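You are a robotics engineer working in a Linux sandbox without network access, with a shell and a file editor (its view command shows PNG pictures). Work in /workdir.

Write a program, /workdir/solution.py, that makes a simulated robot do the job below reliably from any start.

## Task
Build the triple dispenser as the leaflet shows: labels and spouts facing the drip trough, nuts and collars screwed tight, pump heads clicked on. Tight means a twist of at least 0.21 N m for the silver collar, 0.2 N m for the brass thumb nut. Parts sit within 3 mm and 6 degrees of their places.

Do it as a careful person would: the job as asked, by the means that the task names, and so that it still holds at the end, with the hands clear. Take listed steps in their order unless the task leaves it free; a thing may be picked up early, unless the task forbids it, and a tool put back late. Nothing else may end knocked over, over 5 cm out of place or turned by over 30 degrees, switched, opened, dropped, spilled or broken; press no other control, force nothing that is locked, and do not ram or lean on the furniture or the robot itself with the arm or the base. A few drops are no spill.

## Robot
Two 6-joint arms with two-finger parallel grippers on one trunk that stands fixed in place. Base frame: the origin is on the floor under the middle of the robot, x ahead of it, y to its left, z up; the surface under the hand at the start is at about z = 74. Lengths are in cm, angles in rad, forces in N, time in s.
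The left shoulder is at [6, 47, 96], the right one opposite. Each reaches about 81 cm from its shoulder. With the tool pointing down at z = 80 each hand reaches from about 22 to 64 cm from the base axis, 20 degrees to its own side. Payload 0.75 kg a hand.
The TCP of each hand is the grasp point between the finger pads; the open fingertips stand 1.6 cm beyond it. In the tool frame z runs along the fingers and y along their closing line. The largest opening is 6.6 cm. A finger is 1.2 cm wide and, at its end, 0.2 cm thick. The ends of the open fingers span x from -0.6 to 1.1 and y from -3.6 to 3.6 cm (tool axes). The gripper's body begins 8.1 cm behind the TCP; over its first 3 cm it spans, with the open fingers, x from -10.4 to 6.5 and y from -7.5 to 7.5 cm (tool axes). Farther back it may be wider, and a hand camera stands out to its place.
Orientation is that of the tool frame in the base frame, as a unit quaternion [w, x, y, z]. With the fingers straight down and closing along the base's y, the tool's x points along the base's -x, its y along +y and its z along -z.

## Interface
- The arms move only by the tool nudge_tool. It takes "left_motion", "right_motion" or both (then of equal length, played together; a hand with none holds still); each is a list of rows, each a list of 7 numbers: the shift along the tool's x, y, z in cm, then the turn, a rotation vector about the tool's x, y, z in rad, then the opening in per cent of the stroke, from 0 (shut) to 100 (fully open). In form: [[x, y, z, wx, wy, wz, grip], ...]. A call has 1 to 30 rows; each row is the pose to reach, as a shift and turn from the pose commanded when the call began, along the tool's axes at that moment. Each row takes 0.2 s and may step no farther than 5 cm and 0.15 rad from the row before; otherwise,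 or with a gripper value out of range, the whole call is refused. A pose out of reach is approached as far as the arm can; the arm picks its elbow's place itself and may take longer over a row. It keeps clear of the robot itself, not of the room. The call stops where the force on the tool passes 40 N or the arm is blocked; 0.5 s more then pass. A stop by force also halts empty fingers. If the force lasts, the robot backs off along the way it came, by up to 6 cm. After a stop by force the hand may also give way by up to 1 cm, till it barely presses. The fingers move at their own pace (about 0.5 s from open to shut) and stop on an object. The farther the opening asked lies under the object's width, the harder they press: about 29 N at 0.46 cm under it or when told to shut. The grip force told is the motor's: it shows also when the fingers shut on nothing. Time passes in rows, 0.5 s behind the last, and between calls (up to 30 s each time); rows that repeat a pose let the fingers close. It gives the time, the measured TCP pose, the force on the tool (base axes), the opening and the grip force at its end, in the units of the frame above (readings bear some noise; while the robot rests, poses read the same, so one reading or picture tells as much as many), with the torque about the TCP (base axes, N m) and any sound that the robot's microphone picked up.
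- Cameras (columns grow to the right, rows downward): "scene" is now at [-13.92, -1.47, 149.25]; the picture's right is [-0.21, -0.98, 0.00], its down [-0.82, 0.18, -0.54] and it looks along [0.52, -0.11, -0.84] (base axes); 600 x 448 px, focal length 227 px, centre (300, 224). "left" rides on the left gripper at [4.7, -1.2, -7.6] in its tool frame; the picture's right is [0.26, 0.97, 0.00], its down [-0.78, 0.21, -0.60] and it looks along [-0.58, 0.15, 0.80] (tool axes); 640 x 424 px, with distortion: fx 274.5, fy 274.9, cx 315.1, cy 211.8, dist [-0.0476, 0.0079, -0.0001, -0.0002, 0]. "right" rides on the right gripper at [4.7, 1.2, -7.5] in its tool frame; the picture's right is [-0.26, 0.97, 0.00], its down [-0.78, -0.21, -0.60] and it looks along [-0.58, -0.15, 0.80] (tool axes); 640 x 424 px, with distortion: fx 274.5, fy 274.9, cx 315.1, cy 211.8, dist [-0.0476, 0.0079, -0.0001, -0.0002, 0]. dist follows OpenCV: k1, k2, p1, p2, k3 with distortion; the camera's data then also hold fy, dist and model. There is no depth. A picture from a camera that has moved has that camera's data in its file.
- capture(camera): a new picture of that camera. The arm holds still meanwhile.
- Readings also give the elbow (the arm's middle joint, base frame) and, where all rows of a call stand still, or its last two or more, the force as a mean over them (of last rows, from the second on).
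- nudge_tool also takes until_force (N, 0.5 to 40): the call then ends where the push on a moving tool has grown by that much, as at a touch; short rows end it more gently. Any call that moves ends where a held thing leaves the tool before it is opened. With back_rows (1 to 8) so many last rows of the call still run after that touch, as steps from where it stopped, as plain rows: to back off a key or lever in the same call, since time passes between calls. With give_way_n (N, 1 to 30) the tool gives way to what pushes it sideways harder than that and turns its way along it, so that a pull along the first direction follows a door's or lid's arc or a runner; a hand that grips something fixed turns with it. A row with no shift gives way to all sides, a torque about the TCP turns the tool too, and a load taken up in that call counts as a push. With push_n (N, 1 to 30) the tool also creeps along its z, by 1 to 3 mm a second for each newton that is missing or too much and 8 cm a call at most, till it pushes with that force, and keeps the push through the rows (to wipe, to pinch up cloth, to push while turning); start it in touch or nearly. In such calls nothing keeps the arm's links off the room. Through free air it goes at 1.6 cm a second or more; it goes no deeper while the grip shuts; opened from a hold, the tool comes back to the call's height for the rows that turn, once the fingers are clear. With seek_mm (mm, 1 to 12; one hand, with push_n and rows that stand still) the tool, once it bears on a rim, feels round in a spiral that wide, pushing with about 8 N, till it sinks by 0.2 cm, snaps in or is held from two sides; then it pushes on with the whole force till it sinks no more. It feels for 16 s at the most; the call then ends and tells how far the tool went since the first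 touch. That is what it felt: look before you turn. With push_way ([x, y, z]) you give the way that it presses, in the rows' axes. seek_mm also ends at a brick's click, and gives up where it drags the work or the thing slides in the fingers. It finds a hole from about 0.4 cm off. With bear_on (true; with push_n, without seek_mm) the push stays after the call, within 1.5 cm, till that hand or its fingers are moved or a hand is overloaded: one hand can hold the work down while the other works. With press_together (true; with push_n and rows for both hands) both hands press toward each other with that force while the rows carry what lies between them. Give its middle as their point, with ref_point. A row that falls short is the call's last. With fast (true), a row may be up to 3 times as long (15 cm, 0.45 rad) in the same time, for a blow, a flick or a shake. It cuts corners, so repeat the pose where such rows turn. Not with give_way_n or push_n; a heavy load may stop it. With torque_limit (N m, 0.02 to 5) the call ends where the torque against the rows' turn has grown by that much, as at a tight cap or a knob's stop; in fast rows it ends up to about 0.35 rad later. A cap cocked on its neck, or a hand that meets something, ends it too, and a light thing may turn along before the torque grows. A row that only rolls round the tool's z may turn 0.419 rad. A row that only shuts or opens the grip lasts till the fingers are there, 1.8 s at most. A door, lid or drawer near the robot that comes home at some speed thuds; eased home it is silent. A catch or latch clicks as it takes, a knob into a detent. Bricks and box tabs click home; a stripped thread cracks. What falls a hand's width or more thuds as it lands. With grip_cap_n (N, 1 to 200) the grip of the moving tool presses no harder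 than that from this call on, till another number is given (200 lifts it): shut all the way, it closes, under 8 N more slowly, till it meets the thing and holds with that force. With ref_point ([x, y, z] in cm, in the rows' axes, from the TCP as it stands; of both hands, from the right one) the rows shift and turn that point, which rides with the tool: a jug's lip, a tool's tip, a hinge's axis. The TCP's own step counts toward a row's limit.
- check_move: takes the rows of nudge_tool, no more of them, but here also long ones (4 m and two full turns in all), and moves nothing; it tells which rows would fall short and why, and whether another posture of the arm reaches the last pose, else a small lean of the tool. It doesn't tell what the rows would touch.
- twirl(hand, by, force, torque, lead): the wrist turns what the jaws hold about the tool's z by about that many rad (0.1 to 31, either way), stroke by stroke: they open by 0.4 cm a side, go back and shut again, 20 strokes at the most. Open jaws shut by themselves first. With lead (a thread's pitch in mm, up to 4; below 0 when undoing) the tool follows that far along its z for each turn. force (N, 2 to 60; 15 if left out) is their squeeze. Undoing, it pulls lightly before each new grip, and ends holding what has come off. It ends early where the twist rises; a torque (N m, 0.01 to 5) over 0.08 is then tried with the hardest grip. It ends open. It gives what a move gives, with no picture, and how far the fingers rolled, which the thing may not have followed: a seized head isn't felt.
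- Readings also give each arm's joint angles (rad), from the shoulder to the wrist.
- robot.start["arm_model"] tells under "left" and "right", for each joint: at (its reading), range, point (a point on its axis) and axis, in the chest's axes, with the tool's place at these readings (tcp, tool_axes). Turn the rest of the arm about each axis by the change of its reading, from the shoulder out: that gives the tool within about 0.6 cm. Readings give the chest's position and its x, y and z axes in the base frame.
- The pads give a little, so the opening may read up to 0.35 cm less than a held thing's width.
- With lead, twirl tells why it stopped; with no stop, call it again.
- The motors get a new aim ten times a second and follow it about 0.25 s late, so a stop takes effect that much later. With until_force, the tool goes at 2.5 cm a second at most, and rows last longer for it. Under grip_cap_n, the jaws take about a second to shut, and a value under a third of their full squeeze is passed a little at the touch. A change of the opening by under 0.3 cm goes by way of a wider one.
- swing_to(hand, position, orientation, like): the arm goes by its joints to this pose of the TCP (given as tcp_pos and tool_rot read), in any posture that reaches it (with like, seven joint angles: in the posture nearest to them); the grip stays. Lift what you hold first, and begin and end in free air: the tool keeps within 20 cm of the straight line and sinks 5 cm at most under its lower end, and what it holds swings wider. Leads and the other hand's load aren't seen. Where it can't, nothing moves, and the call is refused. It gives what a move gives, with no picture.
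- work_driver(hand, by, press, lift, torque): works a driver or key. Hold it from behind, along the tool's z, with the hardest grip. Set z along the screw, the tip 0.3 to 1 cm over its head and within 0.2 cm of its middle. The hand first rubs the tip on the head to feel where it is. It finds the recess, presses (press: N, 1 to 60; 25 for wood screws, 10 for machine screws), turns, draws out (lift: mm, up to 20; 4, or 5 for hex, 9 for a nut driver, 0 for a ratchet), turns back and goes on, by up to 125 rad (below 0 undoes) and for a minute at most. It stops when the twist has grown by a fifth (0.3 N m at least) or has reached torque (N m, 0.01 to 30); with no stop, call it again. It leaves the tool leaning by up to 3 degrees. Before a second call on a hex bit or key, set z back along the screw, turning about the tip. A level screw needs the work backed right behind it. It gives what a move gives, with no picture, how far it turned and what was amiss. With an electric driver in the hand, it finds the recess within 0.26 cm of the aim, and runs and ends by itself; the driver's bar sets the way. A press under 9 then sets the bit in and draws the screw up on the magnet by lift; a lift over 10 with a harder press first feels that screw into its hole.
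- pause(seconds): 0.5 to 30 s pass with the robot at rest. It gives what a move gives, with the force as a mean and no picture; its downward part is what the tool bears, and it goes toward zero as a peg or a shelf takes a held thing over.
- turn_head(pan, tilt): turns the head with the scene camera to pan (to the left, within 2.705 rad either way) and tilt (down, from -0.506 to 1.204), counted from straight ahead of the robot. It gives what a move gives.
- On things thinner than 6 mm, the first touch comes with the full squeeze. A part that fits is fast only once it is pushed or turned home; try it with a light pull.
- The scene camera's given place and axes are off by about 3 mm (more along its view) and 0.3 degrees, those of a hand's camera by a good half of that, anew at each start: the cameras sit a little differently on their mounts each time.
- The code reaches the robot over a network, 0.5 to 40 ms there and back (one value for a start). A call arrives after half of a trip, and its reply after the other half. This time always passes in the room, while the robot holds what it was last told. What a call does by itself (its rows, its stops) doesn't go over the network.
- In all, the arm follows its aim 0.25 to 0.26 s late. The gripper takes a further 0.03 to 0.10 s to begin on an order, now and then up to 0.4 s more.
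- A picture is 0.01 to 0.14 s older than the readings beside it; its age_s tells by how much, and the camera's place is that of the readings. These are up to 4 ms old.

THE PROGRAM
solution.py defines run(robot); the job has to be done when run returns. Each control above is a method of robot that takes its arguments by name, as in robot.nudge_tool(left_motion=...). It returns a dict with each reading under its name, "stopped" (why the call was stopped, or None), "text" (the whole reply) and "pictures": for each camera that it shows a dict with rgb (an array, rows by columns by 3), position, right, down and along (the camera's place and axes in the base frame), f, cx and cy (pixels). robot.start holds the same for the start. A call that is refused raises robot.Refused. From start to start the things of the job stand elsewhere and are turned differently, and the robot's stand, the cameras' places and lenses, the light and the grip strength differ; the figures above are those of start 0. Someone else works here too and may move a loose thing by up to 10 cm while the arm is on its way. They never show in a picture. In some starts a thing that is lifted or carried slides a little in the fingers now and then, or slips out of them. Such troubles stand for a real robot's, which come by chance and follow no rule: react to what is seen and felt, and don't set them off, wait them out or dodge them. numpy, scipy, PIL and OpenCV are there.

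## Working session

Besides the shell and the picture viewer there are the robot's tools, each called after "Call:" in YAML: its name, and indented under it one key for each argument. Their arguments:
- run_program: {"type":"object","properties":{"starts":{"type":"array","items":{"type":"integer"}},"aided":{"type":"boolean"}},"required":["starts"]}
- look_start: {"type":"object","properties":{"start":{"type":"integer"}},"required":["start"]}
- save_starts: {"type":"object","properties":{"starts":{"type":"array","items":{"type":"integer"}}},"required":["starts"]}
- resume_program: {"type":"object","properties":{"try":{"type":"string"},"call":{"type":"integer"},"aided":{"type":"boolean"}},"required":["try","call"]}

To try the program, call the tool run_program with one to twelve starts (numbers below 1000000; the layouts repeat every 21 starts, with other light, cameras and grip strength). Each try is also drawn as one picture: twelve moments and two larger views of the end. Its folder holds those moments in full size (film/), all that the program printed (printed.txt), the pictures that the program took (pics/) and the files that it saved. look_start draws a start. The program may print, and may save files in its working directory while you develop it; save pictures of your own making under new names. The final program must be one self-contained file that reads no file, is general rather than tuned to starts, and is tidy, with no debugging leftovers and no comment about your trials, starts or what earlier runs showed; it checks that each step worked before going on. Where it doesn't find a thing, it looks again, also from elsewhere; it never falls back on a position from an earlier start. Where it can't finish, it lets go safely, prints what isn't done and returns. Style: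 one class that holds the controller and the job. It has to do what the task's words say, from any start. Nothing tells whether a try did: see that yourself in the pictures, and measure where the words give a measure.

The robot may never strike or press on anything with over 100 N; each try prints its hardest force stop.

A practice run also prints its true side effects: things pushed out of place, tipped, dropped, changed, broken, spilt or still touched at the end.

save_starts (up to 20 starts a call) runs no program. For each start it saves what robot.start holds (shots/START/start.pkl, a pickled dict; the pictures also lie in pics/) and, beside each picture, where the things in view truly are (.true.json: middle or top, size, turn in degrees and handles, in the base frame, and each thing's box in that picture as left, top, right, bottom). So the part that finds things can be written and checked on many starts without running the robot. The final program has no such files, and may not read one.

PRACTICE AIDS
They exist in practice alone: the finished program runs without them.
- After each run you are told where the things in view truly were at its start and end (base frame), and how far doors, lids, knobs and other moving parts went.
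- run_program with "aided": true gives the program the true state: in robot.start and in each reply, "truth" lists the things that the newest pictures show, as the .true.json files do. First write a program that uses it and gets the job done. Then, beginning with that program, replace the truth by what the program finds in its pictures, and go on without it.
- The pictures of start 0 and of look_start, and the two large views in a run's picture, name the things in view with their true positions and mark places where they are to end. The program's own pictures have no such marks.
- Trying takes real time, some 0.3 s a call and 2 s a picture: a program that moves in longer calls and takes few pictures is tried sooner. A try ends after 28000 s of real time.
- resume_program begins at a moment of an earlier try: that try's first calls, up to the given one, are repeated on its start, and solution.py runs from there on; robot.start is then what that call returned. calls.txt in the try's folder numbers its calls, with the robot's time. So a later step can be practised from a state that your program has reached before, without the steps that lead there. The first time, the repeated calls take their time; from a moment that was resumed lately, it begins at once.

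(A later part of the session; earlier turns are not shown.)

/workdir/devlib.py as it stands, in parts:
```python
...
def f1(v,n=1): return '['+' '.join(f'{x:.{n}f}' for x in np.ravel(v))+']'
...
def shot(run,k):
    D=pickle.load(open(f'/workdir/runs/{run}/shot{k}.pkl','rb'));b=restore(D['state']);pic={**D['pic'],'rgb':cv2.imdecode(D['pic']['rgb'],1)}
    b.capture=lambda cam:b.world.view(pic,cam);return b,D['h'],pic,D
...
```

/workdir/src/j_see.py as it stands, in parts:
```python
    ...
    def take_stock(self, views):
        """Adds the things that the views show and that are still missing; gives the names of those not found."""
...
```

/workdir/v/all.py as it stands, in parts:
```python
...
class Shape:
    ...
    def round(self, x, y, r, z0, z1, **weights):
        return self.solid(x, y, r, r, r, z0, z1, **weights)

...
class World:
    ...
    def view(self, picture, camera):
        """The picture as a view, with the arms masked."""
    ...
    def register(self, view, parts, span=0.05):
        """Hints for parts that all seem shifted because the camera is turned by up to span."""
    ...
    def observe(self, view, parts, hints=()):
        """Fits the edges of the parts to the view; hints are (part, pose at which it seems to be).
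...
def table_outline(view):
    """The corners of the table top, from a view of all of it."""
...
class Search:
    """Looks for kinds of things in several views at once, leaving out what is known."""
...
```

Call:
run_program:
  starts: [2,7,9,12,16]
  aided: true

```text
start 2: the program ran to its end; ended at 307 s after 133 calls; force stops 0; side effects: none; picture: runs/022_start2/film.png
truly, at the start (base frame, cm): dispenser rack middle [45.8, 6.7, 80.2], turned -92.0 degrees; shampoo bottle middle [44.2, 28.6, 80.3], turned 175.0 degrees; white pump middle [57.2, -14.6, 81.5], turned 82.0 degrees; conditioner bottle middle [58.2, 43.2, 80.3], turned 165.0 degrees; white pump middle [56.4, -20.1, 81.5], turned 82.0 degrees; body wash bottle middle [34.2, 28.5, 80.3], turned -122.0 degrees; white pump middle [55.7, -25.5, 81.5], turned 82.0 degrees; spacer sleeve middle [29.8, 39.5, 78.3], turned 125.0 degrees; spacer sleeve middle [48.8, 34.8, 78.3], turned 105.0 degrees; lock bar middle [58.4, 7.3, 75.6], turned -83.0 degrees; drip trough middle [33.4, 2.4, 75.3], turned -97.0 degrees; drip grid middle [32.1, -29.1, 75.7], turned -77.0 degrees; silver collar middle [26.7, 17.1, 74.9], turned 23.0 degrees; black pump head middle [51.4, -35.2, 75.0], turned 160.0 degrees; silver collar middle [47.8, -12.3, 74.9], turned -115.0 degrees; black pump head middle [40.2, -41.1, 75.0], turned -60.0 degrees
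truly, at the end (base frame, cm): dispenser rack middle [45.8, 6.7, 80.2], turned -92.0 degrees; shampoo bottle middle [44.2, 28.6, 80.3], turned 175.0 degrees; white pump middle [57.2, -14.6, 81.5], turned 82.0 degrees; conditioner bottle middle [58.2, 43.2, 80.3], turned 165.0 degrees; white pump middle [56.4, -20.1, 81.5], turned 82.0 degrees; body wash bottle middle [34.2, 28.5, 80.3], turned -122.0 degrees; white pump middle [55.7, -25.5, 81.5], turned 82.0 degrees; spacer sleeve middle [29.8, 39.5, 78.3], turned 125.0 degrees; spacer sleeve middle [48.8, 34.8, 78.3], turned 105.0 degrees; lock bar middle [58.4, 7.3, 75.6], turned -83.0 degrees; drip trough middle [33.4, 2.4, 75.3], turned -97.0 degrees; drip grid middle [32.1, -29.1, 75.7], turned -77.0 degrees; silver collar middle [26.7, 17.1, 74.9], turned 23.0 degrees; black pump head middle [51.4, -35.2, 75.0], turned 160.0 degrees; silver collar middle [47.8, -12.3, 74.9], turned -115.0 degrees; black pump head middle [40.2, -41.1, 75.0], turned -60.0 degrees
trough=0 grid=0 shampoo=0 conditioner=0 sleeve=0 nut=0 nut=0 collar=0 collar=0 head=0 head=0 | anchors 4 real 333 cpu 62 MB 278

start 7: the program ran to its end; ended at 108 s after 72 calls; force stops 0; side effects: none; picture: runs/022_start7/film.png
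truly, at the start (base frame, cm): dispenser rack middle [46.8, 4.0, 80.2], turned -93.0 degrees; shampoo bottle middle [31.1, 44.0, 80.3], turned 14.0 degrees; white pump middle [57.3, -19.7, 81.5], turned 88.0 degrees; conditioner bottle middle [31.3, 16.9, 80.3], turned -133.0 degrees; white pump middle [57.0, -25.2, 81.5], turned 88.0 degrees; body wash bottle middle [50.9, 27.6, 80.3], turned -167.0 degrees; white pump middle [56.8, -30.7, 81.5], turned 88.0 degrees; spacer sleeve middle [31.5, 33.9, 78.3], turned 105.0 degrees; spacer sleeve middle [44.6, 33.0, 78.3], turned 116.0 degrees; lock bar middle [60.8, 9.0, 75.6], turned -85.0 degrees; drip trough middle [31.5, -0.3, 75.3], turned 65.0 degrees; drip grid middle [28.1, -23.2, 75.7], turned -84.0 degrees; silver collar middle [36.8, -33.3, 74.9], turned 66.0 degrees; black pump head middle [42.2, -15.9, 75.0], turned 46.0 degrees; silver collar middle [65.2, -25.5, 74.9], turned -92.0 degrees; black pump head middle [34.6, -41.1, 75.0], turned 8.0 degrees
truly, at the end (base frame, cm): dispenser rack middle [46.8, 4.0, 80.2], turned -93.0 degrees; shampoo bottle middle [31.1, 44.0, 80.3], turned 14.0 degrees; white pump middle [57.3, -19.7, 81.5], turned 88.0 degrees; conditioner bottle middle [31.3, 16.9, 80.3], turned -133.0 degrees; white pump middle [57.0, -25.2, 81.5], turned 88.0 degrees; body wash bottle middle [50.9, 27.6, 80.3], turned -167.0 degrees; white pump middle [56.8, -30.7, 81.5], turned 88.0 degrees; spacer sleeve middle [31.5, 33.9, 78.3], turned 105.0 degrees; spacer sleeve middle [44.6, 33.0, 78.3], turned 116.0 degrees; lock bar middle [60.8, 9.0, 75.6], turned -85.0 degrees; drip trough middle [31.5, -0.3, 75.3], turned 65.0 degrees; drip grid middle [28.1, -23.2, 75.7], turned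 -84.0 degrees; silver collar middle [36.8, -33.3, 74.9], turned 66.0 degrees; black pump head middle [42.2, -15.9, 75.0], turned 46.0 degrees; silver collar middle [65.2, -25.5, 74.9], turned -92.0 degrees; black pump head middle [34.6, -41.1, 75.0], turned 8.0 degrees
FAIL not found: head, collar | anchors 2 real 156 cpu 40 MB 363

start 9: the program ran to its end; ended at 112 s after 72 calls; force stops 0; side effects: none; picture: runs/022_start9/film.png
truly, at the start (base frame, cm): dispenser rack middle [51.9, 2.3, 80.2], turned -95.0 degrees; shampoo bottle middle [62.6, 26.9, 80.3], turned -109.0 degrees; white pump middle [54.4, -19.4, 81.5], turned 91.0 degrees; conditioner bottle middle [47.9, 47.3, 80.3], turned 82.0 degrees; white pump middle [54.5, -24.9, 81.5], turned 91.0 degrees; body wash bottle middle [39.3, 32.3, 80.3], turned -72.0 degrees; white pump middle [54.6, -30.4, 81.5], turned 91.0 degrees; spacer sleeve middle [46.2, 29.3, 78.3], turned 86.0 degrees; spacer sleeve middle [55.9, 36.0, 78.3], turned 90.0 degrees; lock bar middle [64.4, 7.0, 75.6], turned -90.0 degrees; drip trough middle [39.3, 14.3, 75.3], turned -93.0 degrees; drip grid middle [43.6, -42.6, 75.7], turned 166.0 degrees; silver collar middle [70.9, -28.9, 74.9], turned -86.0 degrees; black pump head middle [45.6, -30.1, 75.0], turned -50.0 degrees; silver collar middle [35.0, -31.3, 74.9], turned 104.0 degrees; black pump head middle [28.2, -41.3, 75.0], turned -2.0 degrees
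truly, at the end (base frame, cm): dispenser rack middle [51.9, 2.3, 80.2], turned -95.0 degrees; shampoo bottle middle [62.6, 26.9, 80.3], turned -109.0 degrees; white pump middle [54.4, -19.4, 81.5], turned 91.0 degrees; conditioner bottle middle [47.9, 47.3, 80.3], turned 82.0 degrees; white pump middle [54.5, -24.9, 81.5], turned 91.0 degrees; body wash bottle middle [39.3, 32.3, 80.3], turned -72.0 degrees; white pump middle [54.6, -30.4, 81.5], turned 91.0 degrees; spacer sleeve middle [46.2, 29.3, 78.3], turned 86.0 degrees; spacer sleeve middle [55.9, 36.0, 78.3], turned 90.0 degrees; lock bar middle [64.4, 7.0, 75.6], turned -90.0 degrees; drip trough middle [39.3, 14.3, 75.3], turned -93.0 degrees; drip grid middle [43.6, -42.6, 75.7], turned 166.0 degrees; silver collar middle [70.9, -28.9, 74.9], turned -86.0 degrees; black pump head middle [45.6, -30.1, 75.0], turned -50.0 degrees; silver collar middle [35.0, -31.3, 74.9], turned 104.0 degrees; black pump head middle [28.2, -41.3, 75.0], turned -2.0 degrees
FAIL not found: head | anchors 2 real 168 cpu 43 MB 363

start 12: the program ran to its end; ended at 279 s after 126 calls; force stops 0; side effects: none; picture: runs/022_start12/film.png
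truly, at the start (base frame, cm): dispenser rack middle [42.3, 6.0, 80.2], turned 101.0 degrees; shampoo bottle middle [62.5, 46.8, 80.3], turned 25.0 degrees; white pump middle [55.5, -27.4, 81.5], turned 72.0 degrees; conditioner bottle middle [54.1, 46.8, 80.3], turned -104.0 degrees; white pump middle [53.7, -32.7, 81.5], turned 72.0 degrees; body wash bottle middle [45.7, 36.1, 80.3], turned -6.0 degrees; white pump middle [52.0, -37.9, 81.5], turned 72.0 degrees; spacer sleeve middle [33.9, 43.6, 78.3], turned 123.0 degrees; spacer sleeve middle [38.3, 34.6, 78.3], turned 58.0 degrees; lock bar middle [58.6, 4.5, 75.6], turned -85.0 degrees; drip trough middle [36.3, -15.4, 75.3], turned 178.0 degrees; drip grid middle [29.1, -30.6, 75.7], turned -93.0 degrees; silver collar middle [43.1, -36.4, 74.9], turned 102.0 degrees; black pump head middle [52.3, -47.6, 75.0], turned -138.0 degrees; silver collar middle [51.0, -17.1, 74.9], turned 81.0 degrees; black pump head middle [37.4, -33.9, 75.0], turned 13.0 degrees
truly, at the end (base frame, cm): dispenser rack middle [42.3, 6.0, 80.2], turned 101.0 degrees; shampoo bottle middle [62.5, 46.8, 80.3], turned 25.0 degrees; white pump middle [55.5, -27.4, 81.5], turned 72.0 degrees; conditioner bottle middle [54.1, 46.8, 80.3], turned -104.0 degrees; white pump middle [53.7, -32.7, 81.5], turned 72.0 degrees; body wash bottle middle [45.7, 36.1, 80.3], turned -6.0 degrees; white pump middle [52.0, -37.9, 81.5], turned 72.0 degrees; spacer sleeve middle [33.9, 43.6, 78.3], turned 123.0 degrees; spacer sleeve middle [38.3, 34.6, 78.3], turned 58.0 degrees; lock bar middle [58.6, 4.5, 75.6], turned -85.0 degrees; drip trough middle [36.3, -15.4, 75.3], turned 178.0 degrees; drip grid middle [29.1, -30.6, 75.7], turned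 -93.0 degrees; silver collar middle [43.1, -36.4, 74.9], turned 102.0 degrees; black pump head middle [52.3, -47.6, 75.0], turned -138.0 degrees; silver collar middle [51.0, -17.1, 74.9], turned 81.0 degrees; black pump head middle [37.4, -33.9, 75.0], turned 13.0 degrees
trough=0 grid=90 d16.9 shampoo=0 conditioner=0 sleeve=0 nut=0 nut=0 collar=90 d13.3 collar=0 head=0 head=0 | anchors 2 real 321 cpu 58 MB 278

start 16: the program ran to its end; ended at 283 s after 121 calls; force stops 2, the hardest at 40 N; side effects: none; picture: runs/022_start16/film.png
truly, at the start (base frame, cm): dispenser rack middle [42.3, -12.2, 80.2], turned -100.0 degrees; shampoo bottle middle [51.6, 12.0, 80.3], turned 67.0 degrees; white pump middle [58.8, -29.8, 81.5], turned 98.0 degrees; conditioner bottle middle [31.8, 19.7, 80.3], turned 101.0 degrees; white pump middle [59.6, -35.3, 81.5], turned 98.0 degrees; body wash bottle middle [41.7, 14.5, 80.3], turned 9.0 degrees; white pump middle [60.3, -40.7, 81.5], turned 98.0 degrees; spacer sleeve middle [33.2, 27.9, 78.3], turned 68.0 degrees; spacer sleeve middle [43.3, 22.5, 78.3], turned 94.0 degrees; lock bar middle [59.5, -8.0, 75.6], turned -90.0 degrees; drip trough middle [29.5, -9.0, 75.3], turned 95.0 degrees; drip grid middle [37.8, -55.9, 75.7], turned 165.0 degrees; silver collar middle [38.1, -33.8, 74.9], turned -159.0 degrees; black pump head middle [33.0, -44.3, 75.0], turned -104.0 degrees; silver collar middle [51.1, -36.9, 74.9], turned 141.0 degrees; black pump head middle [60.4, -53.1, 75.0], turned 36.0 degrees
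truly, at the end (base frame, cm): dispenser rack middle [42.3, -12.2, 80.2], turned -100.0 degrees; shampoo bottle middle [51.6, 12.0, 80.3], turned 67.0 degrees; white pump middle [58.8, -29.8, 81.5], turned 98.0 degrees; conditioner bottle middle [31.8, 19.7, 80.3], turned 101.0 degrees; white pump middle [59.6, -35.3, 81.5], turned 98.0 degrees; body wash bottle middle [41.7, 14.5, 80.3], turned 9.0 degrees; white pump middle [60.3, -40.7, 81.5], turned 98.0 degrees; spacer sleeve middle [33.2, 27.9, 78.3], turned 68.0 degrees; spacer sleeve middle [43.3, 22.5, 78.3], turned 94.0 degrees; lock bar middle [59.5, -8.0, 75.6], turned -90.0 degrees; drip trough middle [29.5, -9.0, 75.3], turned 95.0 degrees; drip grid middle [37.8, -55.9, 75.7], turned 165.0 degrees; silver collar middle [38.1, -33.8, 74.9], turned -159.0 degrees; black pump head middle [33.0, -44.3, 75.0], turned -104.0 degrees; silver collar middle [51.1, -36.9, 74.9], turned 141.0 degrees; black pump head middle [60.4, -53.1, 75.0], turned 36.0 degrees
trough=0 seek:grid grid=0 shampoo=0 conditioner=0 seek:sleeve sleeve=0 nut=0 nut=0 collar=0 collar=0 head=0 head=0 | anchors 5 real 306 cpu 53 MB 298
```

```bash
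cd /workdir && cat t57.py; diff src_019/g_find.py src/g_find.py; diff src_019/j_see.py src/j_see.py | head -80; python3 lr.py 022_start12 40 400 2>&1 | cut -c1-160 | grep -A8 -E 'seek (grid|collar)' | head -50; python3 lr.py 022_start16 40 400 2>&1 | cut -c1-200 | grep -v CASE| head -40
```

```text
# survey regression from saved shots
from rp import *
for run in sys.argv[1:]:
    ks=[]
    for k in range(1,14): ks.append(shot(run,k))
    b=ks[-1][0];W=b.world;views=[]
    for b2,h,pic,D in ks: views.append(b2.world.view(pic,h))
    W.table=table_outline(views[0]);W.observe(views[-1],W.parts,W.register(views[-1],W.parts))
    miss=b.take_stock(views);tr=[t for k in ks for t in k[3]['truth'] or []];o=[]
    for p in W.parts:
        e=error(W,p,tr)
        if p.name in BOTTLES and e is not None:
            y=wrap(np.radians(e[3])+p.faces.argmax()*np.pi/2);o.append(f'{np.degrees(y):.0f}/{np.sort(p.faces)[-1]-np.sort(p.faces)[-2]:.0f}')
        if e is not None and norm(e[:2])>.7 or e is None and p.name not in FURNITURE+('nut',): o.append(p.name+'?')
    print(run,miss,*o,flush=True)
23,24c23,24
< def stencil(kind, rest, level):
<     """The cut through a resting shape at a level, less a band around it, on the search grid."""
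---
> def stencil(kind, rest, levels):
>     """The cuts through a resting shape at some levels, less a band around them, on the search grid."""
27c27,28
<     inside = kind.shape.distance(apply(inv(rest), np.c_[x.ravel(), y.ravel(), np.full(x.size, level)])).reshape(x.shape) < 0.03
---
>     cuts = [kind.shape.distance(apply(inv(rest), np.c_[x.ravel(), y.ravel(), np.full(x.size, level)])) for level in levels]
>     inside = np.min(cuts, 0).reshape(x.shape) < 0.03
68c69
<         return (total / weight * (self.inside > 0.5)).astype(np.float32)
---
>         return (total / weight).astype(np.float32)
70c71
<     def candidates(self, kind, rest, levels, count):
---
>     def candidates(self, kind, rest, count):
72,74c73,78
<         maps = [self.paint_map(kind.paint, level) for level in levels]
<         stencils = [stencil(kind, rest, level) for level in levels]
<         first, last = kind.turns if rest[2, 2] > 0.9 else (0, 2 * np.pi)
---
>         if rest[2, 2] > 0.9:
>             levels, stencils = kind.levels, [stencil(kind, rest, [level]) for level in kind.levels]
>         else:
>             levels, stencils = apply(rest, kind.shape.middle)[2:], [stencil(kind, rest, np.arange(0.1, 5, 0.2))]
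>         maps = [self.paint_map(kind.paint, level) * (self.inside > (0.5 if rest[2, 2] > 0.9 else 2.5)) for level in levels]
>         first, last = kind.turns if abs(rest[2, 2]) > 0.9 else (0, 2 * np.pi)
105,119c109,138
<     def find(self, kind, count=1, rest=None, levels=None):
<         """Likely (score, pose) of a kind, best first; a score over 1 is that of a thing that is there."""
<         rest = np.eye(4) if rest is None else rest
<         candidates, step = self.candidates(kind, rest, levels or kind.levels, count + 3)
<         scored = []
<         for colour, T in candidates:
<             if colour < 0.35 * candidates[min(count, len(candidates)) - 1][0]:
<                 continue
<             ways = [stepped(T, np.r_[0, 0, 0, 0, 0, np.radians(yaw)]) for yaw in kind.doubts]
<             edge, T = max((self.confirm(kind, way, step) for way in ways), key=lambda c: c[0])
<             scored.append((np.sqrt(colour) * edge ** 2 / SURE.get(kind.name, 0.17), T))
<         chosen = []
<         for entry in sorted(scored, key=lambda c: -c[0]):
<             if all(norm(gap(entry[1], other[1])[:3]) > 2.0 for other in chosen):
<                 chosen.append(entry)
---
>     def likelier(self, kind, one, another):
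>         """Whether the edges that only one pose would show are clearer than those that only another would."""
>         total = 0.0
>         for view in self.views:
>             poses = [slide(view, kind, T, 0.5, 0.05, outline(view, kind.shape, T, self.known))[1] for T in (one, another)]
>             edges = [outline(view, kind.shape, T, self.known) for T in poses]
>             for sign, (_, pixels, normals, _), rival in zip((1, -1), edges, edges[::-1]):
>                 only = cdist(pixels, rival[1]).min(1, initial=99) > 0.2 * view.focal[0] / norm(one[:3, 3] - view.T[:3, 3])
>                 if only.any():
>                     offsets, clear = view.nearest_edges(pixels[only], normals[only], 1.5)
>                     total += sign * (clear * (np.abs(offsets) < 1.3) - 0.45).sum()
>         return total > 0
> 
>     def find(self, kind, count=1, rests=(np.eye(4),)):
>         """Likely (score, pose) of a kind in any of the rests, best first; a score over 1 is that of a thing that is there."""
>         scored, chosen, middle = [], [], kind.shape.middle
>         for rest in rests:
>             candidates, step = self.candidates(kind, rest, count + 3)
>             for colour, T in candidates:
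>                 if colour >= 0.35 * candidates[min(count, len(candidates)) - 1][0]:
>                     doubts = kind.doubts if abs(rest[2, 2]) > 0.9 else (0, 180)
>                     ways = [stepped(T, np.r_[0, 0, 0, 0, 0, np.radians(yaw)], apply(T, middle)) for yaw in doubts]
>                     edge, T = max((self.confirm(kind, way, step) for way in ways), key=lambda c: c[0])
>                     scored.append((np.sqrt(colour) * edge ** 2 / SURE.get(kind.name, 0.17), T))
>         for score, T in sorted(scored, key=lambda c: -c[0]):
>             rival = next((entry for entry in chosen if norm((apply(T, middle) - apply(entry[1], middle))[:2]) < 2), None)
>             if rival is None:
>                 chosen.append([score, T])
>             elif score > 0.6 * rival[0] and T[2, :3] @ rival[1][2, :3] < 0.95 and self.likelier(kind, T, rival[1]):
>                 rival[1] = T
102c102
<                 for score, T in search.find(KINDS[name], missing, rest)[:missing] if missing else ():
---
>                 for score, T in search.find(KINDS[name], missing, [rest])[:missing] if missing else ():
148c148,149
<         return there and (part is None or max(found.get(kin, (0,))[0] for kin in family) > 0.3)
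---
>         least = 0.2 if part is not None and part.kind.fall_of(world.place(part)) else 0.3
>         return there and (part is None or max(found.get(kin, (0,))[0] for kin in family) > least)
156,158c157,159
<     def views_of(self, part, spot, distances):
<         """Views of a spot, the first from above and the next from the side; they are not fitted to a lost part."""
<         world, views = self.world, []
---
>     def views_of(self, part, T, distances):
>         """Views of a lost part at T, from above and then from the side, or into an end if it lies."""
>         world, views, spot = self.world, [], apply(T, part.shape.middle)
160,161c161,163
<         for distance, normal in zip(distances, (UP, turn((0.5 * np.sign(spot[1]), 0, 0)) @ UP)):
<             where = self.viewpoint(spot, distance, [normal], part)
---
>         ways = [T[:3, 2], -T[:3, 2]] if abs(T[2, 2]) < 0.9 else [np.array([0, -np.sign(spot[1]), 0])]
>         for distance, normals in zip(distances, ([UP], [0.85 * UP + 0.53 * way for way in ways])):
>             where = self.viewpoint(spot, distance, normals, part)
170,172c172,173
<         search = Search(self.world, views, area, self.world.family(part))
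<         rests = [pose(), pose(1.4 * UP)] if part.name == "bar" else [pose()]
<         return sorted((entry for rest in rests for entry in search.find(part.kind, 1, rest)), key=lambda entry: -entry[0])
---
>         rests = [pose()] + [pose(1.4 * UP)] * (part.name == "bar") + [fall.rest for fall in part.kind.falls if part.dropped]
>         return Search(self.world, views, area, self.world.family(part)).find(part.kind, 1, rests)
176,178c177,179
<         world, spot = self.world, apply(self.world.place(part), (0, 0, 1))
<         others, size = [thing for thing in world.parts if thing not in world.family(part)], part.kind.length
<         views = self.views_of(part, spot, (34, 28))
---
>         world, spot = self.world, self.world.place(part)[:3, 3]
>         others, size = [thing for thing in world.parts if thing not in world.family(part)], part.kind.size
>         views = self.views_of(part, world.place(part), (34, 28))
180c181
<         if score > 0.55:
---
>         if score > 0.55 and (part.parent is not None or not part.dropped):
186c187
<                 closer = self.views_of(part, T[:3, 3], (20 + size,)) if 0.25 < score < 1 else []
---
>                 closer = self.views_of(part, T, [14 + 1.5 * size] * 2) if score > 0.25 and (score < 1 or part.dropped) else []
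188,189c189,190
<                     score, T = max([(0, T)] + self.sightings(part, closer, T[:3, 3], 5 + size), key=lambda entry: entry[0])
<                 if score > (0.7 if closer else 1):
---
>                     score, T = (self.sightings(part, closer, apply(T, part.shape.middle), 5 + size) + [(0, T)])[0]
>                 if score > (1 if not closer else 0.7 if T[2, 2] > 0.9 else 0.5):
190a192
>         part.dropped = bool(part.kind.falls)
195c197
<         world.put(part, T, parent)
---
>         world.put(part, T, parent, FALLEN if part.kind.fall_of(T) else STANDING)
196a199
>         part.dropped = False
82 == seek grid
96 #19 sightings 1.93@[35.4 -16.4]t119 1.76@[29.0 -30.7]t0 1.65@[36.6 -14.3]t90
104 #21 sightings 1.64@[37.2 -14.4]t90 1.04@[36.1 -16.8]t90 .65@[41.2 -14.6]t90
104 found [37.3 -15.9 75.4] [8.16 14.69 1.40]-89
104 CASE (20, 21) 'grid' (29.0, -30.6) 4
104 == seek shampoo
117 #23 sightings 2.04@[63.0 47.0]t0
131 #25 sightings 2.14@[63.0 47.1]t0
131 found [63.0 47.0 74.0] [.55 .25 0]-0
--
203 == seek collar
211 #43 sightings 1.80@[28.6 -15.6]t90 1.77@[38.1 -25.1]t0 1.51@[44.4 -16.4]t90
219 #45 sightings 1.37@[28.9 -14.6]t90
219 found [28.9 -15.5 75.6] -
219 CASE (44, 45) 'collar' (38.1, -25.1) 4
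219 == seek collar
228 #47 sightings 1.75@[43.0 -36.6]t0 .24@[38.2 -23.8]t90 .02@[35.8 -23.2]t180
236 #49 sightings 1.75@[43.0 -36.6]t0
236 found [43.1 -36.6 74.0] [-.04 -.17 0]
236 CASE (48, 49) 'collar' (43.1, -36.6) 4
236 == seek head
244 #51 sightings 2.22@[53.2 -49.1]t0 .44@[51.3 -46.4]t180 .34@[62.9 -63.8]t0
253 #53 sightings 2.01@[53.3 -49.1]t0 .29@[51.3 -46.7]t180
253 found [53.3 -49.0 74.0] [-.15 -.16 0]-0
65 #15 sightings 1.53@[29.1 -9.1]t0
84 #17 sightings 1.91@[29.3 -8.9]t0
84 found [29.2 -8.8 74.0] [-.27 .16 0]-1
84 == seek grid
88 ! /26 stopped in row 9 (left hand): the force on the tool passed its limit at 40 N (the readings are from after the stop) (hand on the other
88 NEW nudge_tool right hand out of reach, approached as far as the arm can: row 9 (row 9: the arm would meet the other arm; short by .9 cm and
88 NEW nudge_tool stops so far: 1, the hardest at 40 N
88 == seek shampoo
100 #19 sightings 2.31@[51.4 12.1]t0 .36@[53.5 13.4]t90 .21@[57.5 20.5]t90
108 #21 sightings 2.43@[51.4 12.2]t0 .24@[48.8 5.0]t0 .15@[48.5 2.8]t0
108 found [51.4 12.1 74.0] [-.22 .12 0]0
108 == seek conditioner
120 #23 sightings 2.56@[31.5 19.9]t0 .66@[31.5 23.6]t90 .43@[23.5 22.7]t0
138 #25 sightings 2.18@[31.5 19.9]t0 .43@[31.6 23.4]t90 .28@[22.3 19.7]t0
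138 found [31.5 20.0 74.0] [-.28 .29 0]-91
138 == seek sleeve
142 ! /13 stopped in row 8 (right hand): the force on the tool passed its limit at 40 N (the readings are from after the stop) (hand on the othe
142 == seek nut
154 #27 sightings 2.28@[62.9 31.6]t0
167 #29 sightings 2.21@[62.9 31.6]t0
167 found [62.9 31.6 74.0] -
167 == seek nut
182 #31 sightings 2.09@[58.7 14.7]t0
194 #33 sightings 2.13@[58.8 14.7]t0
194 found [58.8 14.7 74.0] -
194 == seek collar
204 #35 sightings 1.62@[37.6 -33.8]t0 1.58@[36.2 -19.6]t90 .57@[33.3 -20.3]t90
216 #37 sightings 1.80@[37.6 -33.8]t0
216 found [37.6 -33.8 74.0] [-.52 0 0]
216 == seek collar
226 #39 sightings 1.99@[31.0 -34.6]t0 .46@[26.4 -25.1]t90 .09@[21.3 -48.2]t0
236 #41 sightings 1.92@[31.0 -34.6]t0
236 found [31.0 -34.6 74.0] -
236 == seek head
244 #43 sightings 1.86@[34.2 -44.8]t0 .57@[30.3 -44.9]t90
253 #45 sightings 1.88@[34.2 -44.7]t0 .46@[30.5 -44.9]t90
253 found [34.2 -44.7 74.0] [-.45 -.02 0]-0
253 == seek head
264 #47 sightings 1.80@[28.0 -26.9]t0 .86@[29.4 -17.4]t90 .46@[26.9 -24.9]t90
274 #49 sightings 1.92@[28.0 -26.9]t0 .49@[34.7 -18.9]t90 .42@[34.4 -21.3]t90
```

```bash
cd /workdir && grep -h "stopped in row\|NEW" runs/022_start16/log.txt | cut -c1-400; cat src/h_plan.py | sed -n 1,140p; cat rp.py | head -30; cat devlib.py
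```

```text
    5 c2   NEW nudge_tool left joints allow a turn about the tool's z of: [2.618, -3.491]
    8 c5   NEW nudge_tool right joints allow a turn about the tool's z of: [3.491, -2.618]
   88 c44      ! /26 stopped in row 9 (left hand): the force on the tool passed its limit at 40 N (the readings are from after the stop) (hand on the other arm); the commanded pose is now the measured one F [3 2 3] M0.05
   88 c44   NEW nudge_tool right hand out of reach, approached as far as the arm can: row 9 (row 9: the arm would meet the other arm; short by 0.9 cm and 0.017 rad)
   88 c44   NEW nudge_tool stops so far: 1, the hardest at 40 N
  142 c66      ! /13 stopped in row 8 (right hand): the force on the tool passed its limit at 40 N (the readings are from after the stop) (hand on the other arm); the commanded pose is now the measured one F [4 -2 0] M0.02


# ------------------------------------------------------------------ planning

REACH, HOVER = 60.1, 3.5
BODY = (Shape().filler(-30, 19.3, -60, 60, 60, 83.6)
        .round(6, 47, 11.5, 80, 89).round(6, 47, 7, 89, 102).round(6, -47, 11.5, 80, 89).round(6, -47, 7, 89, 102))


@lru_cache(64)
def gripper_balls(width):
    """The gripper as balls (x, y, z, radius) in the tool's frame."""
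    finger = [(1.8, y, -4.5, 1.1) for y in (1.3, 2.1)]
    for d in (0.14, 0.7, 1.4, 2.2, 3.1, 4.2, 5.5, 7.0):
        r = 0.12 + 0.163 * d
        finger += [(x, 0.098 * d + r, TIP - d, r) for x in np.linspace(r - 0.17 - 0.357 * d, 0.8 + 0.205 * d - r, 3)]
    finger = np.array(finger) + (0, width / 2, 0, 0)
    rail = [(x, y, -8.8, 1.5) for x in (-0.8, 0.8) for y in np.linspace(-6.4, 6.4, 7)]
    camera = [(5.3, y, z, 1.35) for y in (-2.3, 0, 2.3) for z in (-8.4, -11)]
    housing = [(x, y, -10.9, 1.6) for x in (-9.4, -6.5, -3.5) for y in (-1.2, 1.2)] + [(-8.5, 0, -12.5, 2.6)]
    wrist = [(0, 0, z, 4) for z in (-13, -17, -21)]
    return np.vstack([finger, finger * (1, -1, 1, 1), rail, camera, housing, wrist])


class Room:
    """What stands in the way of one arm."""

    def __init__(self, world, hand, without=(), extra=()):
        self.hand = hand
        self.things = [(part.shape, inv(world.place(part))) for part in world.parts
                       if part not in without and part.parent not in HANDS]
        self.things += [(shape, inv(T)) for shape, T in extra] + [(BODY, np.eye(4))] * (hand is not None and BODY not in without)

    def distance(self, points, radii=0.0, table=True, enough=3.0):
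        """How far the balls are from the nearest thing, up to enough."""
        radii = np.broadcast_to(radii, len(points))
        out = np.minimum(points[:, 2] - radii - TABLE if table else np.full(len(points), enough), enough)
        for shape, back in self.things:
            local = apply(back, points)
            near = np.flatnonzero(np.maximum(shape.box[0] - local, local - shape.box[1]).max(1) < radii + enough)
            if len(near):
                out[near] = np.minimum(out[near], shape.distance(local[near]) - radii[near])
        return out

    def clearance(self, tools, width, load=None, table=True):
        """For each tool pose the room around the fingertips or the load, and around the rest of the arm."""
        balls = gripper_balls(width)
        if load is not None:
            balls = np.vstack([balls, np.c_[load, np.zeros(len(load))]])
        is_tip = np.r_[(balls[:, 2] > -1.0) | (balls[:, 3] == 0), [False] * 4]
        points = []
        for T in tools:
            q = joints_for(self.hand, T)
            fore = turn((0, 0, q[0])) @ turn((0, q[1] + q[2], 0))[:, 2]
            points += [apply(T, balls[:, :3]), wrist_of(T) - np.outer((5, 10, 15, 20), fore)]
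        radii = np.tile(np.r_[balls[:, 3], [4] * 4], len(tools))
        room = self.distance(np.vstack(points), radii, table).reshape(len(tools), -1)
        return room[:, is_tip].min(1), room[:, ~is_tip].min(1)


def strain(hand, T, limit=REACH):
    """How awkward a tool pose is for the arm; infinite where it is not reached."""
    q = posture(hand, T)
    span = norm(wrist_of(T) - SHOULDER[hand])
    if q is None or span > limit:
        return np.inf
    return 0.12 * max(span - 57.5, 0) ** 2 + 2 * max(0.6 - q[4], 0) + 0.5 * max(abs(q[5]) - 2.2, 0) + 0.1 * np.abs(q[[3, 5]]).sum()


def routes(hand, start, goal):
    """Ways from one tool pose to another, the lowest first: up, across and down."""
    relative = Rotation.from_matrix(goal[:3, :3] @ start[:3, :3].T).as_quat()
    twist = wrap(2 * np.arctan2(relative[2], relative[3]))
    rest = turn_of(turn((0, 0, -twist)) @ goal[:3, :3] @ start[:3, :3].T)
    begin, end = wrist_of(start), wrist_of(goal)

    def raised(wrist, level):
        out = np.r_[wrist[:2], max(wrist[2], level)] - SHOULDER[hand]
        out[:2] *= min(1, np.sqrt(max(norm(wrist - SHOULDER[hand]), 59.7) ** 2 - out[2] ** 2) / norm(out[:2]))
        return out + SHOULDER[hand]

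    for level in (0, *np.arange(min(begin[2], end[2]) + 3, 138, 3.0)):
        for spin in (twist, twist - np.sign(twist + 1e-9) * 2 * np.pi):
            keys = np.array([begin, raised(begin, level), raised(end, level), end])
            lengths = np.linalg.norm(np.diff(keys, axis=0), axis=1) + 1e-6
            lengths[1] = max(lengths[1], 25 * (abs(spin) + norm(rest)))
            marks = np.r_[0, np.cumsum(lengths)]
            tools, last = [], None
            for at in np.linspace(0, marks[-1], 2 + int(marks[-1] / 1.6)):
                share = np.clip((at - marks[1]) / lengths[1], 0, 1)
                rot = turn((0, 0, share * spin)) @ turn(share * rest) @ start[:3, :3]
                T = pose(np.array([np.interp(at, marks, keys[:, k]) for k in range(3)]) + HAND * rot[:, 2], rot)
                q = joints_for(hand, T)
                if q is None or q[4] < 0.12 or abs(q[5]) > 3.02 or (last is not None and np.abs(q - last).max() > 0.6):
                    break
                tools.append(T)
                last = q
            else:
                yield tools
                break


def pitch_cost(pitch):
    return (pitch / 25) ** 2 + abs(pitch) / 40


def reach_cost(hand, points):
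    """For each point the least cost of pitching the tool so that it gets there."""
    pitch = np.arange(0, 57, 7)[:, None]
    off = points - SHOULDER[hand]
    span = np.hypot(np.hypot(*off[:, :2].T) - HAND * np.sin(np.radians(pitch)), off[:, 2] + HAND * np.cos(np.radians(pitch)))
    return np.where(span > REACH, np.inf, pitch_cost(pitch) + 0.12 * np.maximum(span - 57.5, 0) ** 2).min(0)


class Hold:
    """One hand's grasp of a part: the grip, and the tool's pose in the part's frame, as it lies and once lifted."""

    def __init__(self, hand, grip, tool, lifted, pitch=0, lean=0):
        self.hand, self.grip, self.tool, self.lifted, self.pitch = hand, grip, tool, lifted, abs(pitch)
        self.cost = grip.cost + pitch_cost(pitch) + 20 * abs(lean)


@cache
def holds_of(kind, firm=CARRYING, fall=None):
    return [Hold(hand, grip, grip.tool(way, np.radians(pitch), lean), grip.tool(way, np.radians(pitch)), pitch, lean)
            for grip in (fall or kind).grips if grip.firm >= firm
            for way in grip.ways for lean in grip.leans for hand in HANDS for pitch in range(-grip.steepest, grip.steepest + 1, 7)]


class Seat:
    """A part's place on another part.

    catches are the heights over it at which the part may catch on its way down. A part with a thread
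    of some pitch comes to rest at the height where that begins.
    """

    def __init__(self, parent, spot, catches, thread=0.0, pitch=0.0, clicks=False):
        self.parent, self.spot, self.local, self.catches, self.failures = parent, spot, pose(spot), catches, 0
        self.thread, self.pitch, self.clicks = thread, pitch, clicks

# rp.py name-regex runs... : replays the looks of each insert with the present source
import re,os
from devlib import *
NAME={'dispenser rack':'rack','shampoo bottle':'shampoo','white pump':'pump','conditioner bottle':'conditioner','body wash bottle':'body wash','spacer sleeve':'sleeve','lock bar':'bar','drip trough':'trough','drip grid':'grid','silver collar':'collar','black pump head':'head','brass thumb nut':'nut'}
cv2.setNumThreads(1)
def error(W,p,truth):
    T=W.place(p);c=apply(T,p.shape.corners.reshape(-1,3));mid=apply(T,(p.shape.box[0]+p.shape.box[1])/2)
    if p.name=='rack': mid=T[:3,3]+UP*6.25
    ts=[t for t in truth or [] if NAME.get(t['name'])==p.name and norm(np.array(t['centre'])-mid)<3]
    if not ts: return None
    t=min(ts,key=lambda t:norm(np.array(t['centre'])-mid));e=mid-t['centre']
    if p.name=='rack': e[2]=0
    return np.r_[e,np.degrees(wrap(yaw_of(T)-np.radians(t['yaw']),2*np.pi/p.kind.alike)) if p.kind.alike else 0,np.degrees(np.arccos(min(T[2,2],1)))-t['tilt']]
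def episodes(run):
    ep=None;touch=False
    for l in open(f'runs/{run}/log.txt'):
        m=re.search(r' grasp (.*?) (left|right)',l)
        if m or '== screw' in l or '== seek' in l or '== end' in l:
            if ep and ep[1]: yield ep
            ep=None
            if m: name=m[1]
        if '  in [' in l: ep=(name,[]);touch=False
        if 'TOUCH' in l or 'wiggle' in l or ' lower ' in l and ep and ep[1] and name in('bar','trough'): touch=True
        m=re.search(r'#(\d+) ',l)
        if m and ep and l.count('][')==1: ep[1].append((int(m[1]),touch));touch=False
def replay(run,name,shots,new=True,show=False):
    b=None;out=[]
    for k,touch in shots[:9]:
        b1,h,pic,D=shot(run,k)
        if b is None:
import pickle,json,sys,glob
_src=''.join(open(f).read() for f in sorted(glob.glob('/workdir/src/[a-z]_*.py')))
exec(compile(_src,'/workdir/v/all.py','exec'))
open('/workdir/v/all.py','w').write(_src)
def f1(v,n=1): return '['+' '.join(f'{x:.{n}f}' for x in np.ravel(v))+']'
def restore(S):
    b=Builder.__new__(Builder);W=b.world=World();W.mean,W.cov,W.table=S['mean'].copy(),S['cov'].copy(),S['table']
    for name,slot,par,local,faces,fitted,grip in S['parts']:
        p=Part(KINDS[name],slot);p.local,p.faces,p.fitted=local.copy(),faces.copy(),fitted;p.grip=None if grip is None else [*p.kind.grips,*(g for f in p.kind.falls for g in f.grips)][grip];p.parent=par;W.parts.append(p)
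    for p in W.parts:
        if isinstance(p.parent,int): p.parent=W.parts[p.parent]
    for h,d in S['rd'].items():
        r=Reading.__new__(Reading);r.__dict__.update(d);W.readings[h]=r
    b.aim,b.grip,b.learned=dict(S['aim']),dict(S['grip']),S['learned'];b.lost=[W.parts[i] for i in S.get('lost',[])];b.rack=W.parts[0] if W.parts else None
    b.adrift=set();b.ways={h:np.zeros(6) for h in HANDS};b.watching=None;b.snapped=False;b.view=None
    return b
def shot(run,k):
    D=pickle.load(open(f'/workdir/runs/{run}/shot{k}.pkl','rb'));b=restore(D['state']);pic={**D['pic'],'rgb':cv2.imdecode(D['pic']['rgb'],1)}
    b.capture=lambda cam:b.world.view(pic,cam);return b,D['h'],pic,D
def overlay(W,v,scale=1):
    im=cv2.resize(np.ascontiguousarray(v.rgb[...,::-1]),None,fx=scale,fy=scale,interpolation=cv2.INTER_CUBIC)
    for p in W.parts:
        px=outline(v,p.shape,W.place(p))[1]
        if len(px): px=outline(v,p.shape,W.place(p),W.blockers(v,p))[1]
        for x,y in ((px+.5)*scale-.5).round().astype(int): im[y:y+1+(scale>2),x:x+1+(scale>2)]=(0,255,0) if p.parent in HANDS else (0,0,255)
    return im
def set_joints(W,h,q):
    r=Reading.__new__(Reading);r.__dict__.update(vars(W.readings[h]));r.joints=q;r.pose=tool_at(h,q);W.note(h,r)
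```

```bash
cd /workdir && cat > t68.py <<'E'
# survey scores of the second stock from saved shots
from rp import *
import devlib
old=Search.find
def find(s,kind,*a):
    r=old(s,kind,*a)
    if kind.name in NAMES: print('  ',kind.name,*[f'{c:.2f}@{f1(T[:2,3],0)}' for c,T in r[:5]])
    return r
Search.find=find
NAMES=('head','collar','sleeve','nut','grid')
for run in sys.argv[1:]:
    ks=[shot(run,k) for k in range(1,14)]
    b=ks[-1][0];W=b.world;views=[b2.world.view(pic,h) for b2,h,pic,D in ks]
    W.table=table_outline(views[0]);W.observe(views[-1],W.parts,W.register(views[-1],W.parts))
    print(run,b.take_stock(views),sorted({(t['name'][-6:],round(t['centre'][0]),round(t['centre'][1])) for k in ks for t in k[3]['truth'] or [] if t['name'][-4:] in('head','llar')}))
E
OMP_NUM_THREADS=1 python3 t68.py 022_start7 022_start9
```

```text
   grid 1.28@[28 -23] 1.15@[32 -0] 0.52@[59 13] 0.31@[28 -11]
   nut 2.16@[36 27] 2.10@[47 45]
   head 1.87@[34 -39] 1.67@[41 -14] 0.46@[51 13] 0.40@[47 6] 0.37@[44 13]
   sleeve 1.74@[44 33] 1.65@[31 34] 0.37@[21 64] 0.10@[74 66] 0.07@[53 65]
   collar 1.68@[37 -33] 1.29@[40 -26] 0.44@[28 -7] 0.40@[35 7] 0.11@[82 40]
022_start7 ['head', 'collar'] [('collar', 37, -33), ('collar', 40, -26), ('collar', 65, -26), ('p head', 35, -41), ('p head', 42, -16)]
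   grid 1.62@[44 -43] 0.93@[40 14] 0.40@[66 -64] 0.40@[38 -64]
   nut 2.06@[50 28] 2.00@[48 36]
   head 1.95@[47 -29] 1.79@[41 -8] 0.24@[54 4] 0.22@[57 10] 0.21@[54 11]
   sleeve 1.99@[46 29] 1.95@[56 36] 0.39@[58 26] 0.28@[39 2] 0.02@[29 -63]
   collar 2.26@[35 -31] 1.77@[67 -22] 1.55@[71 -29] 0.45@[39 6] 0.36@[40 23]
022_start9 ['head'] [('collar', 35, -31), ('collar', 71, -29), ('p head', 28, -41), ('p head', 46, -30)]
```

```bash
cd /workdir && cat > t69.py <<'E'
from devlib import *
run=sys.argv[1];ims=[]
for k in map(int,sys.argv[2:]):
    b,h,pic,D=shot(run,k);im=np.ascontiguousarray(pic['rgb'][...,::-1]);im=cv2.resize(im,(480,318));cv2.putText(im,f'{run}#{k}',(3,14),0,.5,(0,0,255),1);ims.append(im)
ims+=[0*ims[0]]*(-len(ims)%3)
cv2.imwrite('v/a.png',np.vstack([np.hstack(ims[i:i+3]) for i in range(0,len(ims),3)]))
E
rm -f v/a.png; python3 t69.py 022_start7 8 9 10 11 12 13; cp v/a.png v/b.png; python3 t69.py 022_start9 8 9 10 11 12 13;python3 -c "
import cv2,numpy as np
a=cv2.imread('v/b.png');b=cv2.imread('v/a.png');cv2.imwrite('v/a.png',np.vstack([a,b]))"; ls runs | grep -E 'start(7|9|28|30)$'
```

```text
011_start9
014_start7
018_start28
018_start30
022_start7
022_start9
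```

View /workdir/v/a.png

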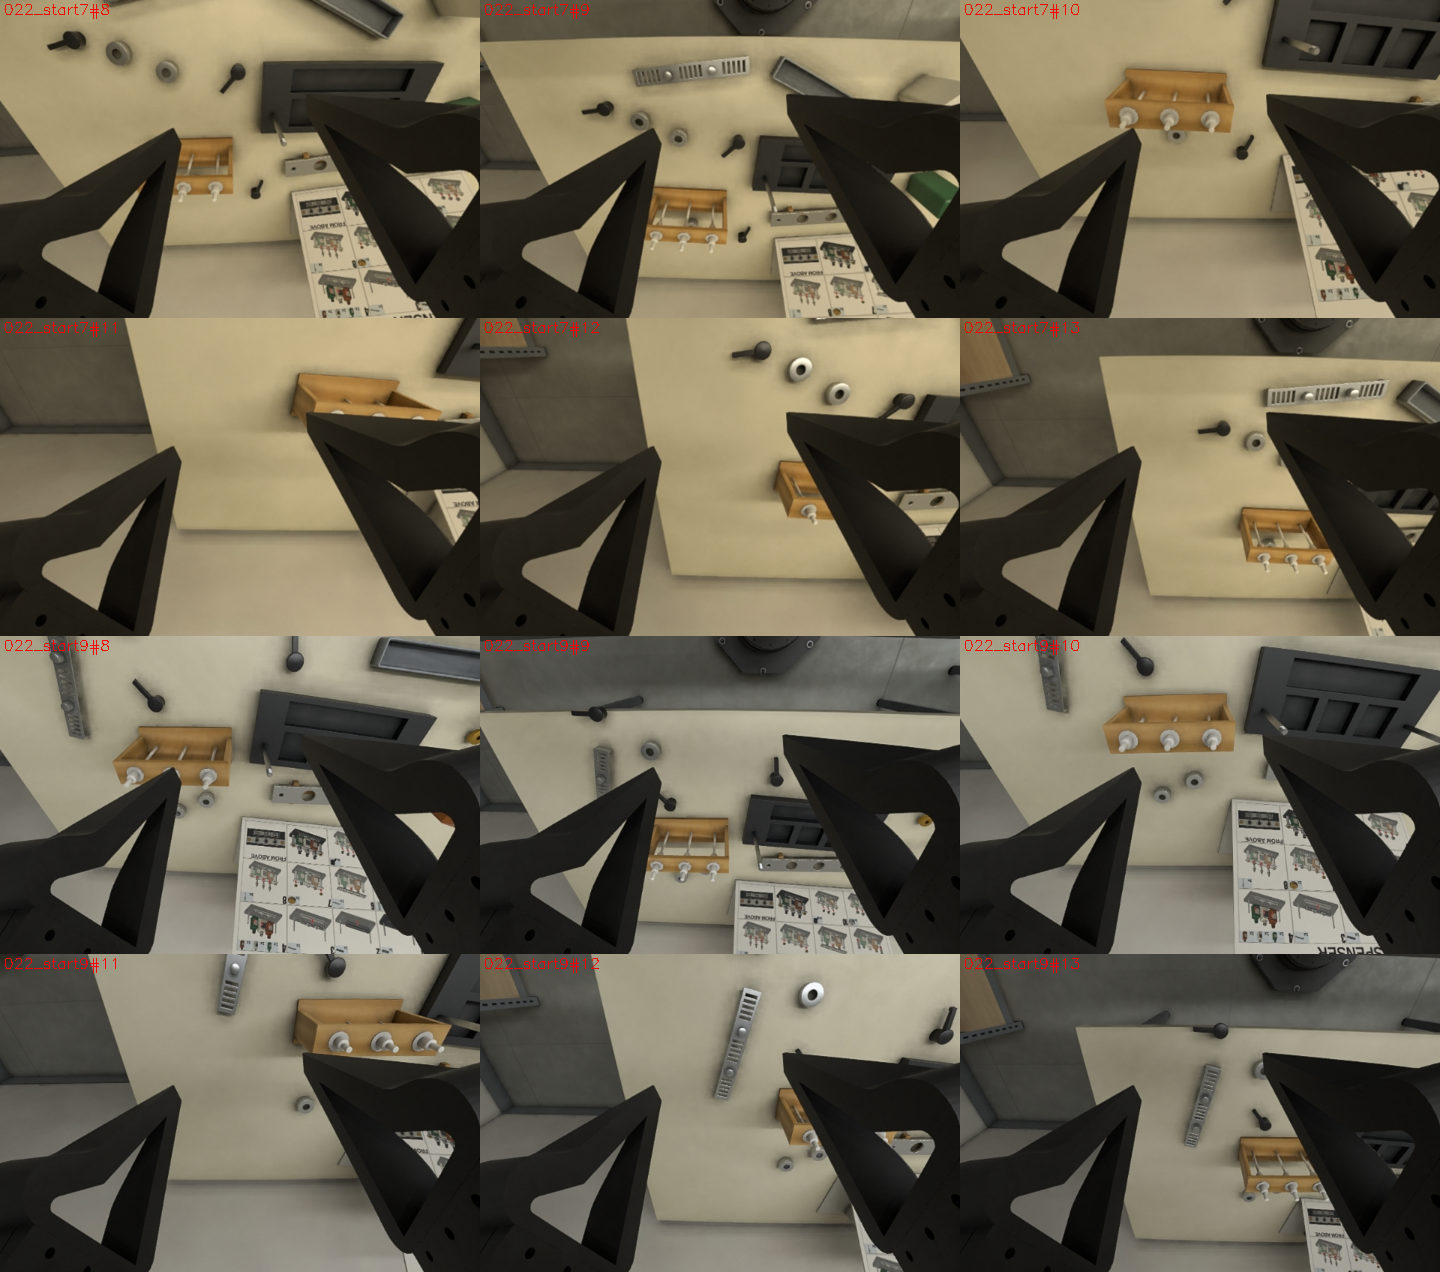

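```bash
cd /workdir && sed -i "s#sorted(glob.glob('/workdir/src/\[a-z\]_\*.py'))#sorted(glob.glob('/workdir/'+__import__('os').environ.get('SRC','src')+'/[a-z]_*.py'))#" devlib.py && sed -i 's/(g for f in p.kind.falls for g in f.grips)/(g for f in getattr(p.kind,"falls",()) for g in f.grips)/' devlib.py && head -2 devlib.py; export OMP_NUM_THREADS=1; (SRC=src_019 python3 t68.py 022_start7 022_start9 018_start28 018_start30 | grep -v 'nut\|sleeve\|grid' > /tmp/a.txt) & python3 t68.py 018_start28 018_start30 | grep -v 'nut\|sleeve\|grid'; wait; echo OLD; cat /tmp/a.txt
```

```text
import pickle,json,sys,glob
_src=''.join(open(f).read() for f in sorted(glob.glob('/workdir/'+__import__('os').environ.get('SRC','src')+'/[a-z]_*.py')))
   head 1.88@[34 -39] 1.83@[41 -15] 1.73@[69 -12] 0.23@[51 3] 0.21@[48 6]
   collar 2.22@[37 -33] 1.94@[40 -26] 1.25@[65 -25] 0.53@[28 -8] 0.10@[82 40]
018_start28 [] [('collar', 37, -33), ('collar', 40, -26), ('collar', 65, -26), ('p head', 35, -41), ('p head', 42, -16)]
   head 1.95@[29 -39] 1.89@[41 -7] 1.83@[47 -29] 0.36@[28 -43] 0.24@[56 1]
   collar 2.32@[35 -31] 1.73@[71 -29] 1.72@[68 -22] 0.43@[41 23] 0.31@[39 6]
018_start30 [] [('collar', 35, -31), ('collar', 71, -29), ('p head', 28, -41), ('p head', 46, -30)]
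OLD
   head 1.83@[34 -39] 1.69@[41 -14] 0.45@[51 13] 0.40@[47 6] 0.38@[44 13]
   collar 1.68@[37 -33] 1.30@[40 -26] 0.55@[35 8] 0.39@[27 -8] 0.14@[30 -2]
022_start7 ['head', 'collar'] [('collar', 37, -33), ('collar', 40, -26), ('collar', 65, -26), ('p head', 35, -41), ('p head', 42, -16)]
   head 1.89@[47 -29] 1.80@[41 -7] 0.45@[50 12] 0.24@[56 1] 0.22@[57 10]
   collar 2.28@[35 -31] 1.77@[67 -22] 1.60@[71 -29] 0.44@[39 6] 0.36@[40 23]
022_start9 ['head'] [('collar', 35, -31), ('collar', 71, -29), ('p head', 28, -41), ('p head', 46, -30)]
   head 1.85@[34 -39] 1.81@[41 -15] 1.76@[69 -12] 0.33@[48 13] 0.28@[50 -2]
   collar 2.16@[37 -33] 1.93@[40 -26] 1.29@[65 -25] 0.54@[35 7] 0.48@[28 -8]
018_start28 [] [('collar', 37, -33), ('collar', 40, -26), ('collar', 65, -26), ('p head', 35, -41), ('p head', 42, -16)]
   head 1.99@[29 -39] 1.87@[41 -7] 1.83@[47 -29] 0.43@[51 12] 0.24@[56 1]
   collar 2.26@[35 -31] 1.71@[71 -29] 1.71@[67 -22] 0.58@[40 7] 0.42@[41 23]
018_start30 [] [('collar', 35, -31), ('collar', 71, -29), ('p head', 28, -41), ('p head', 46, -30)]
```

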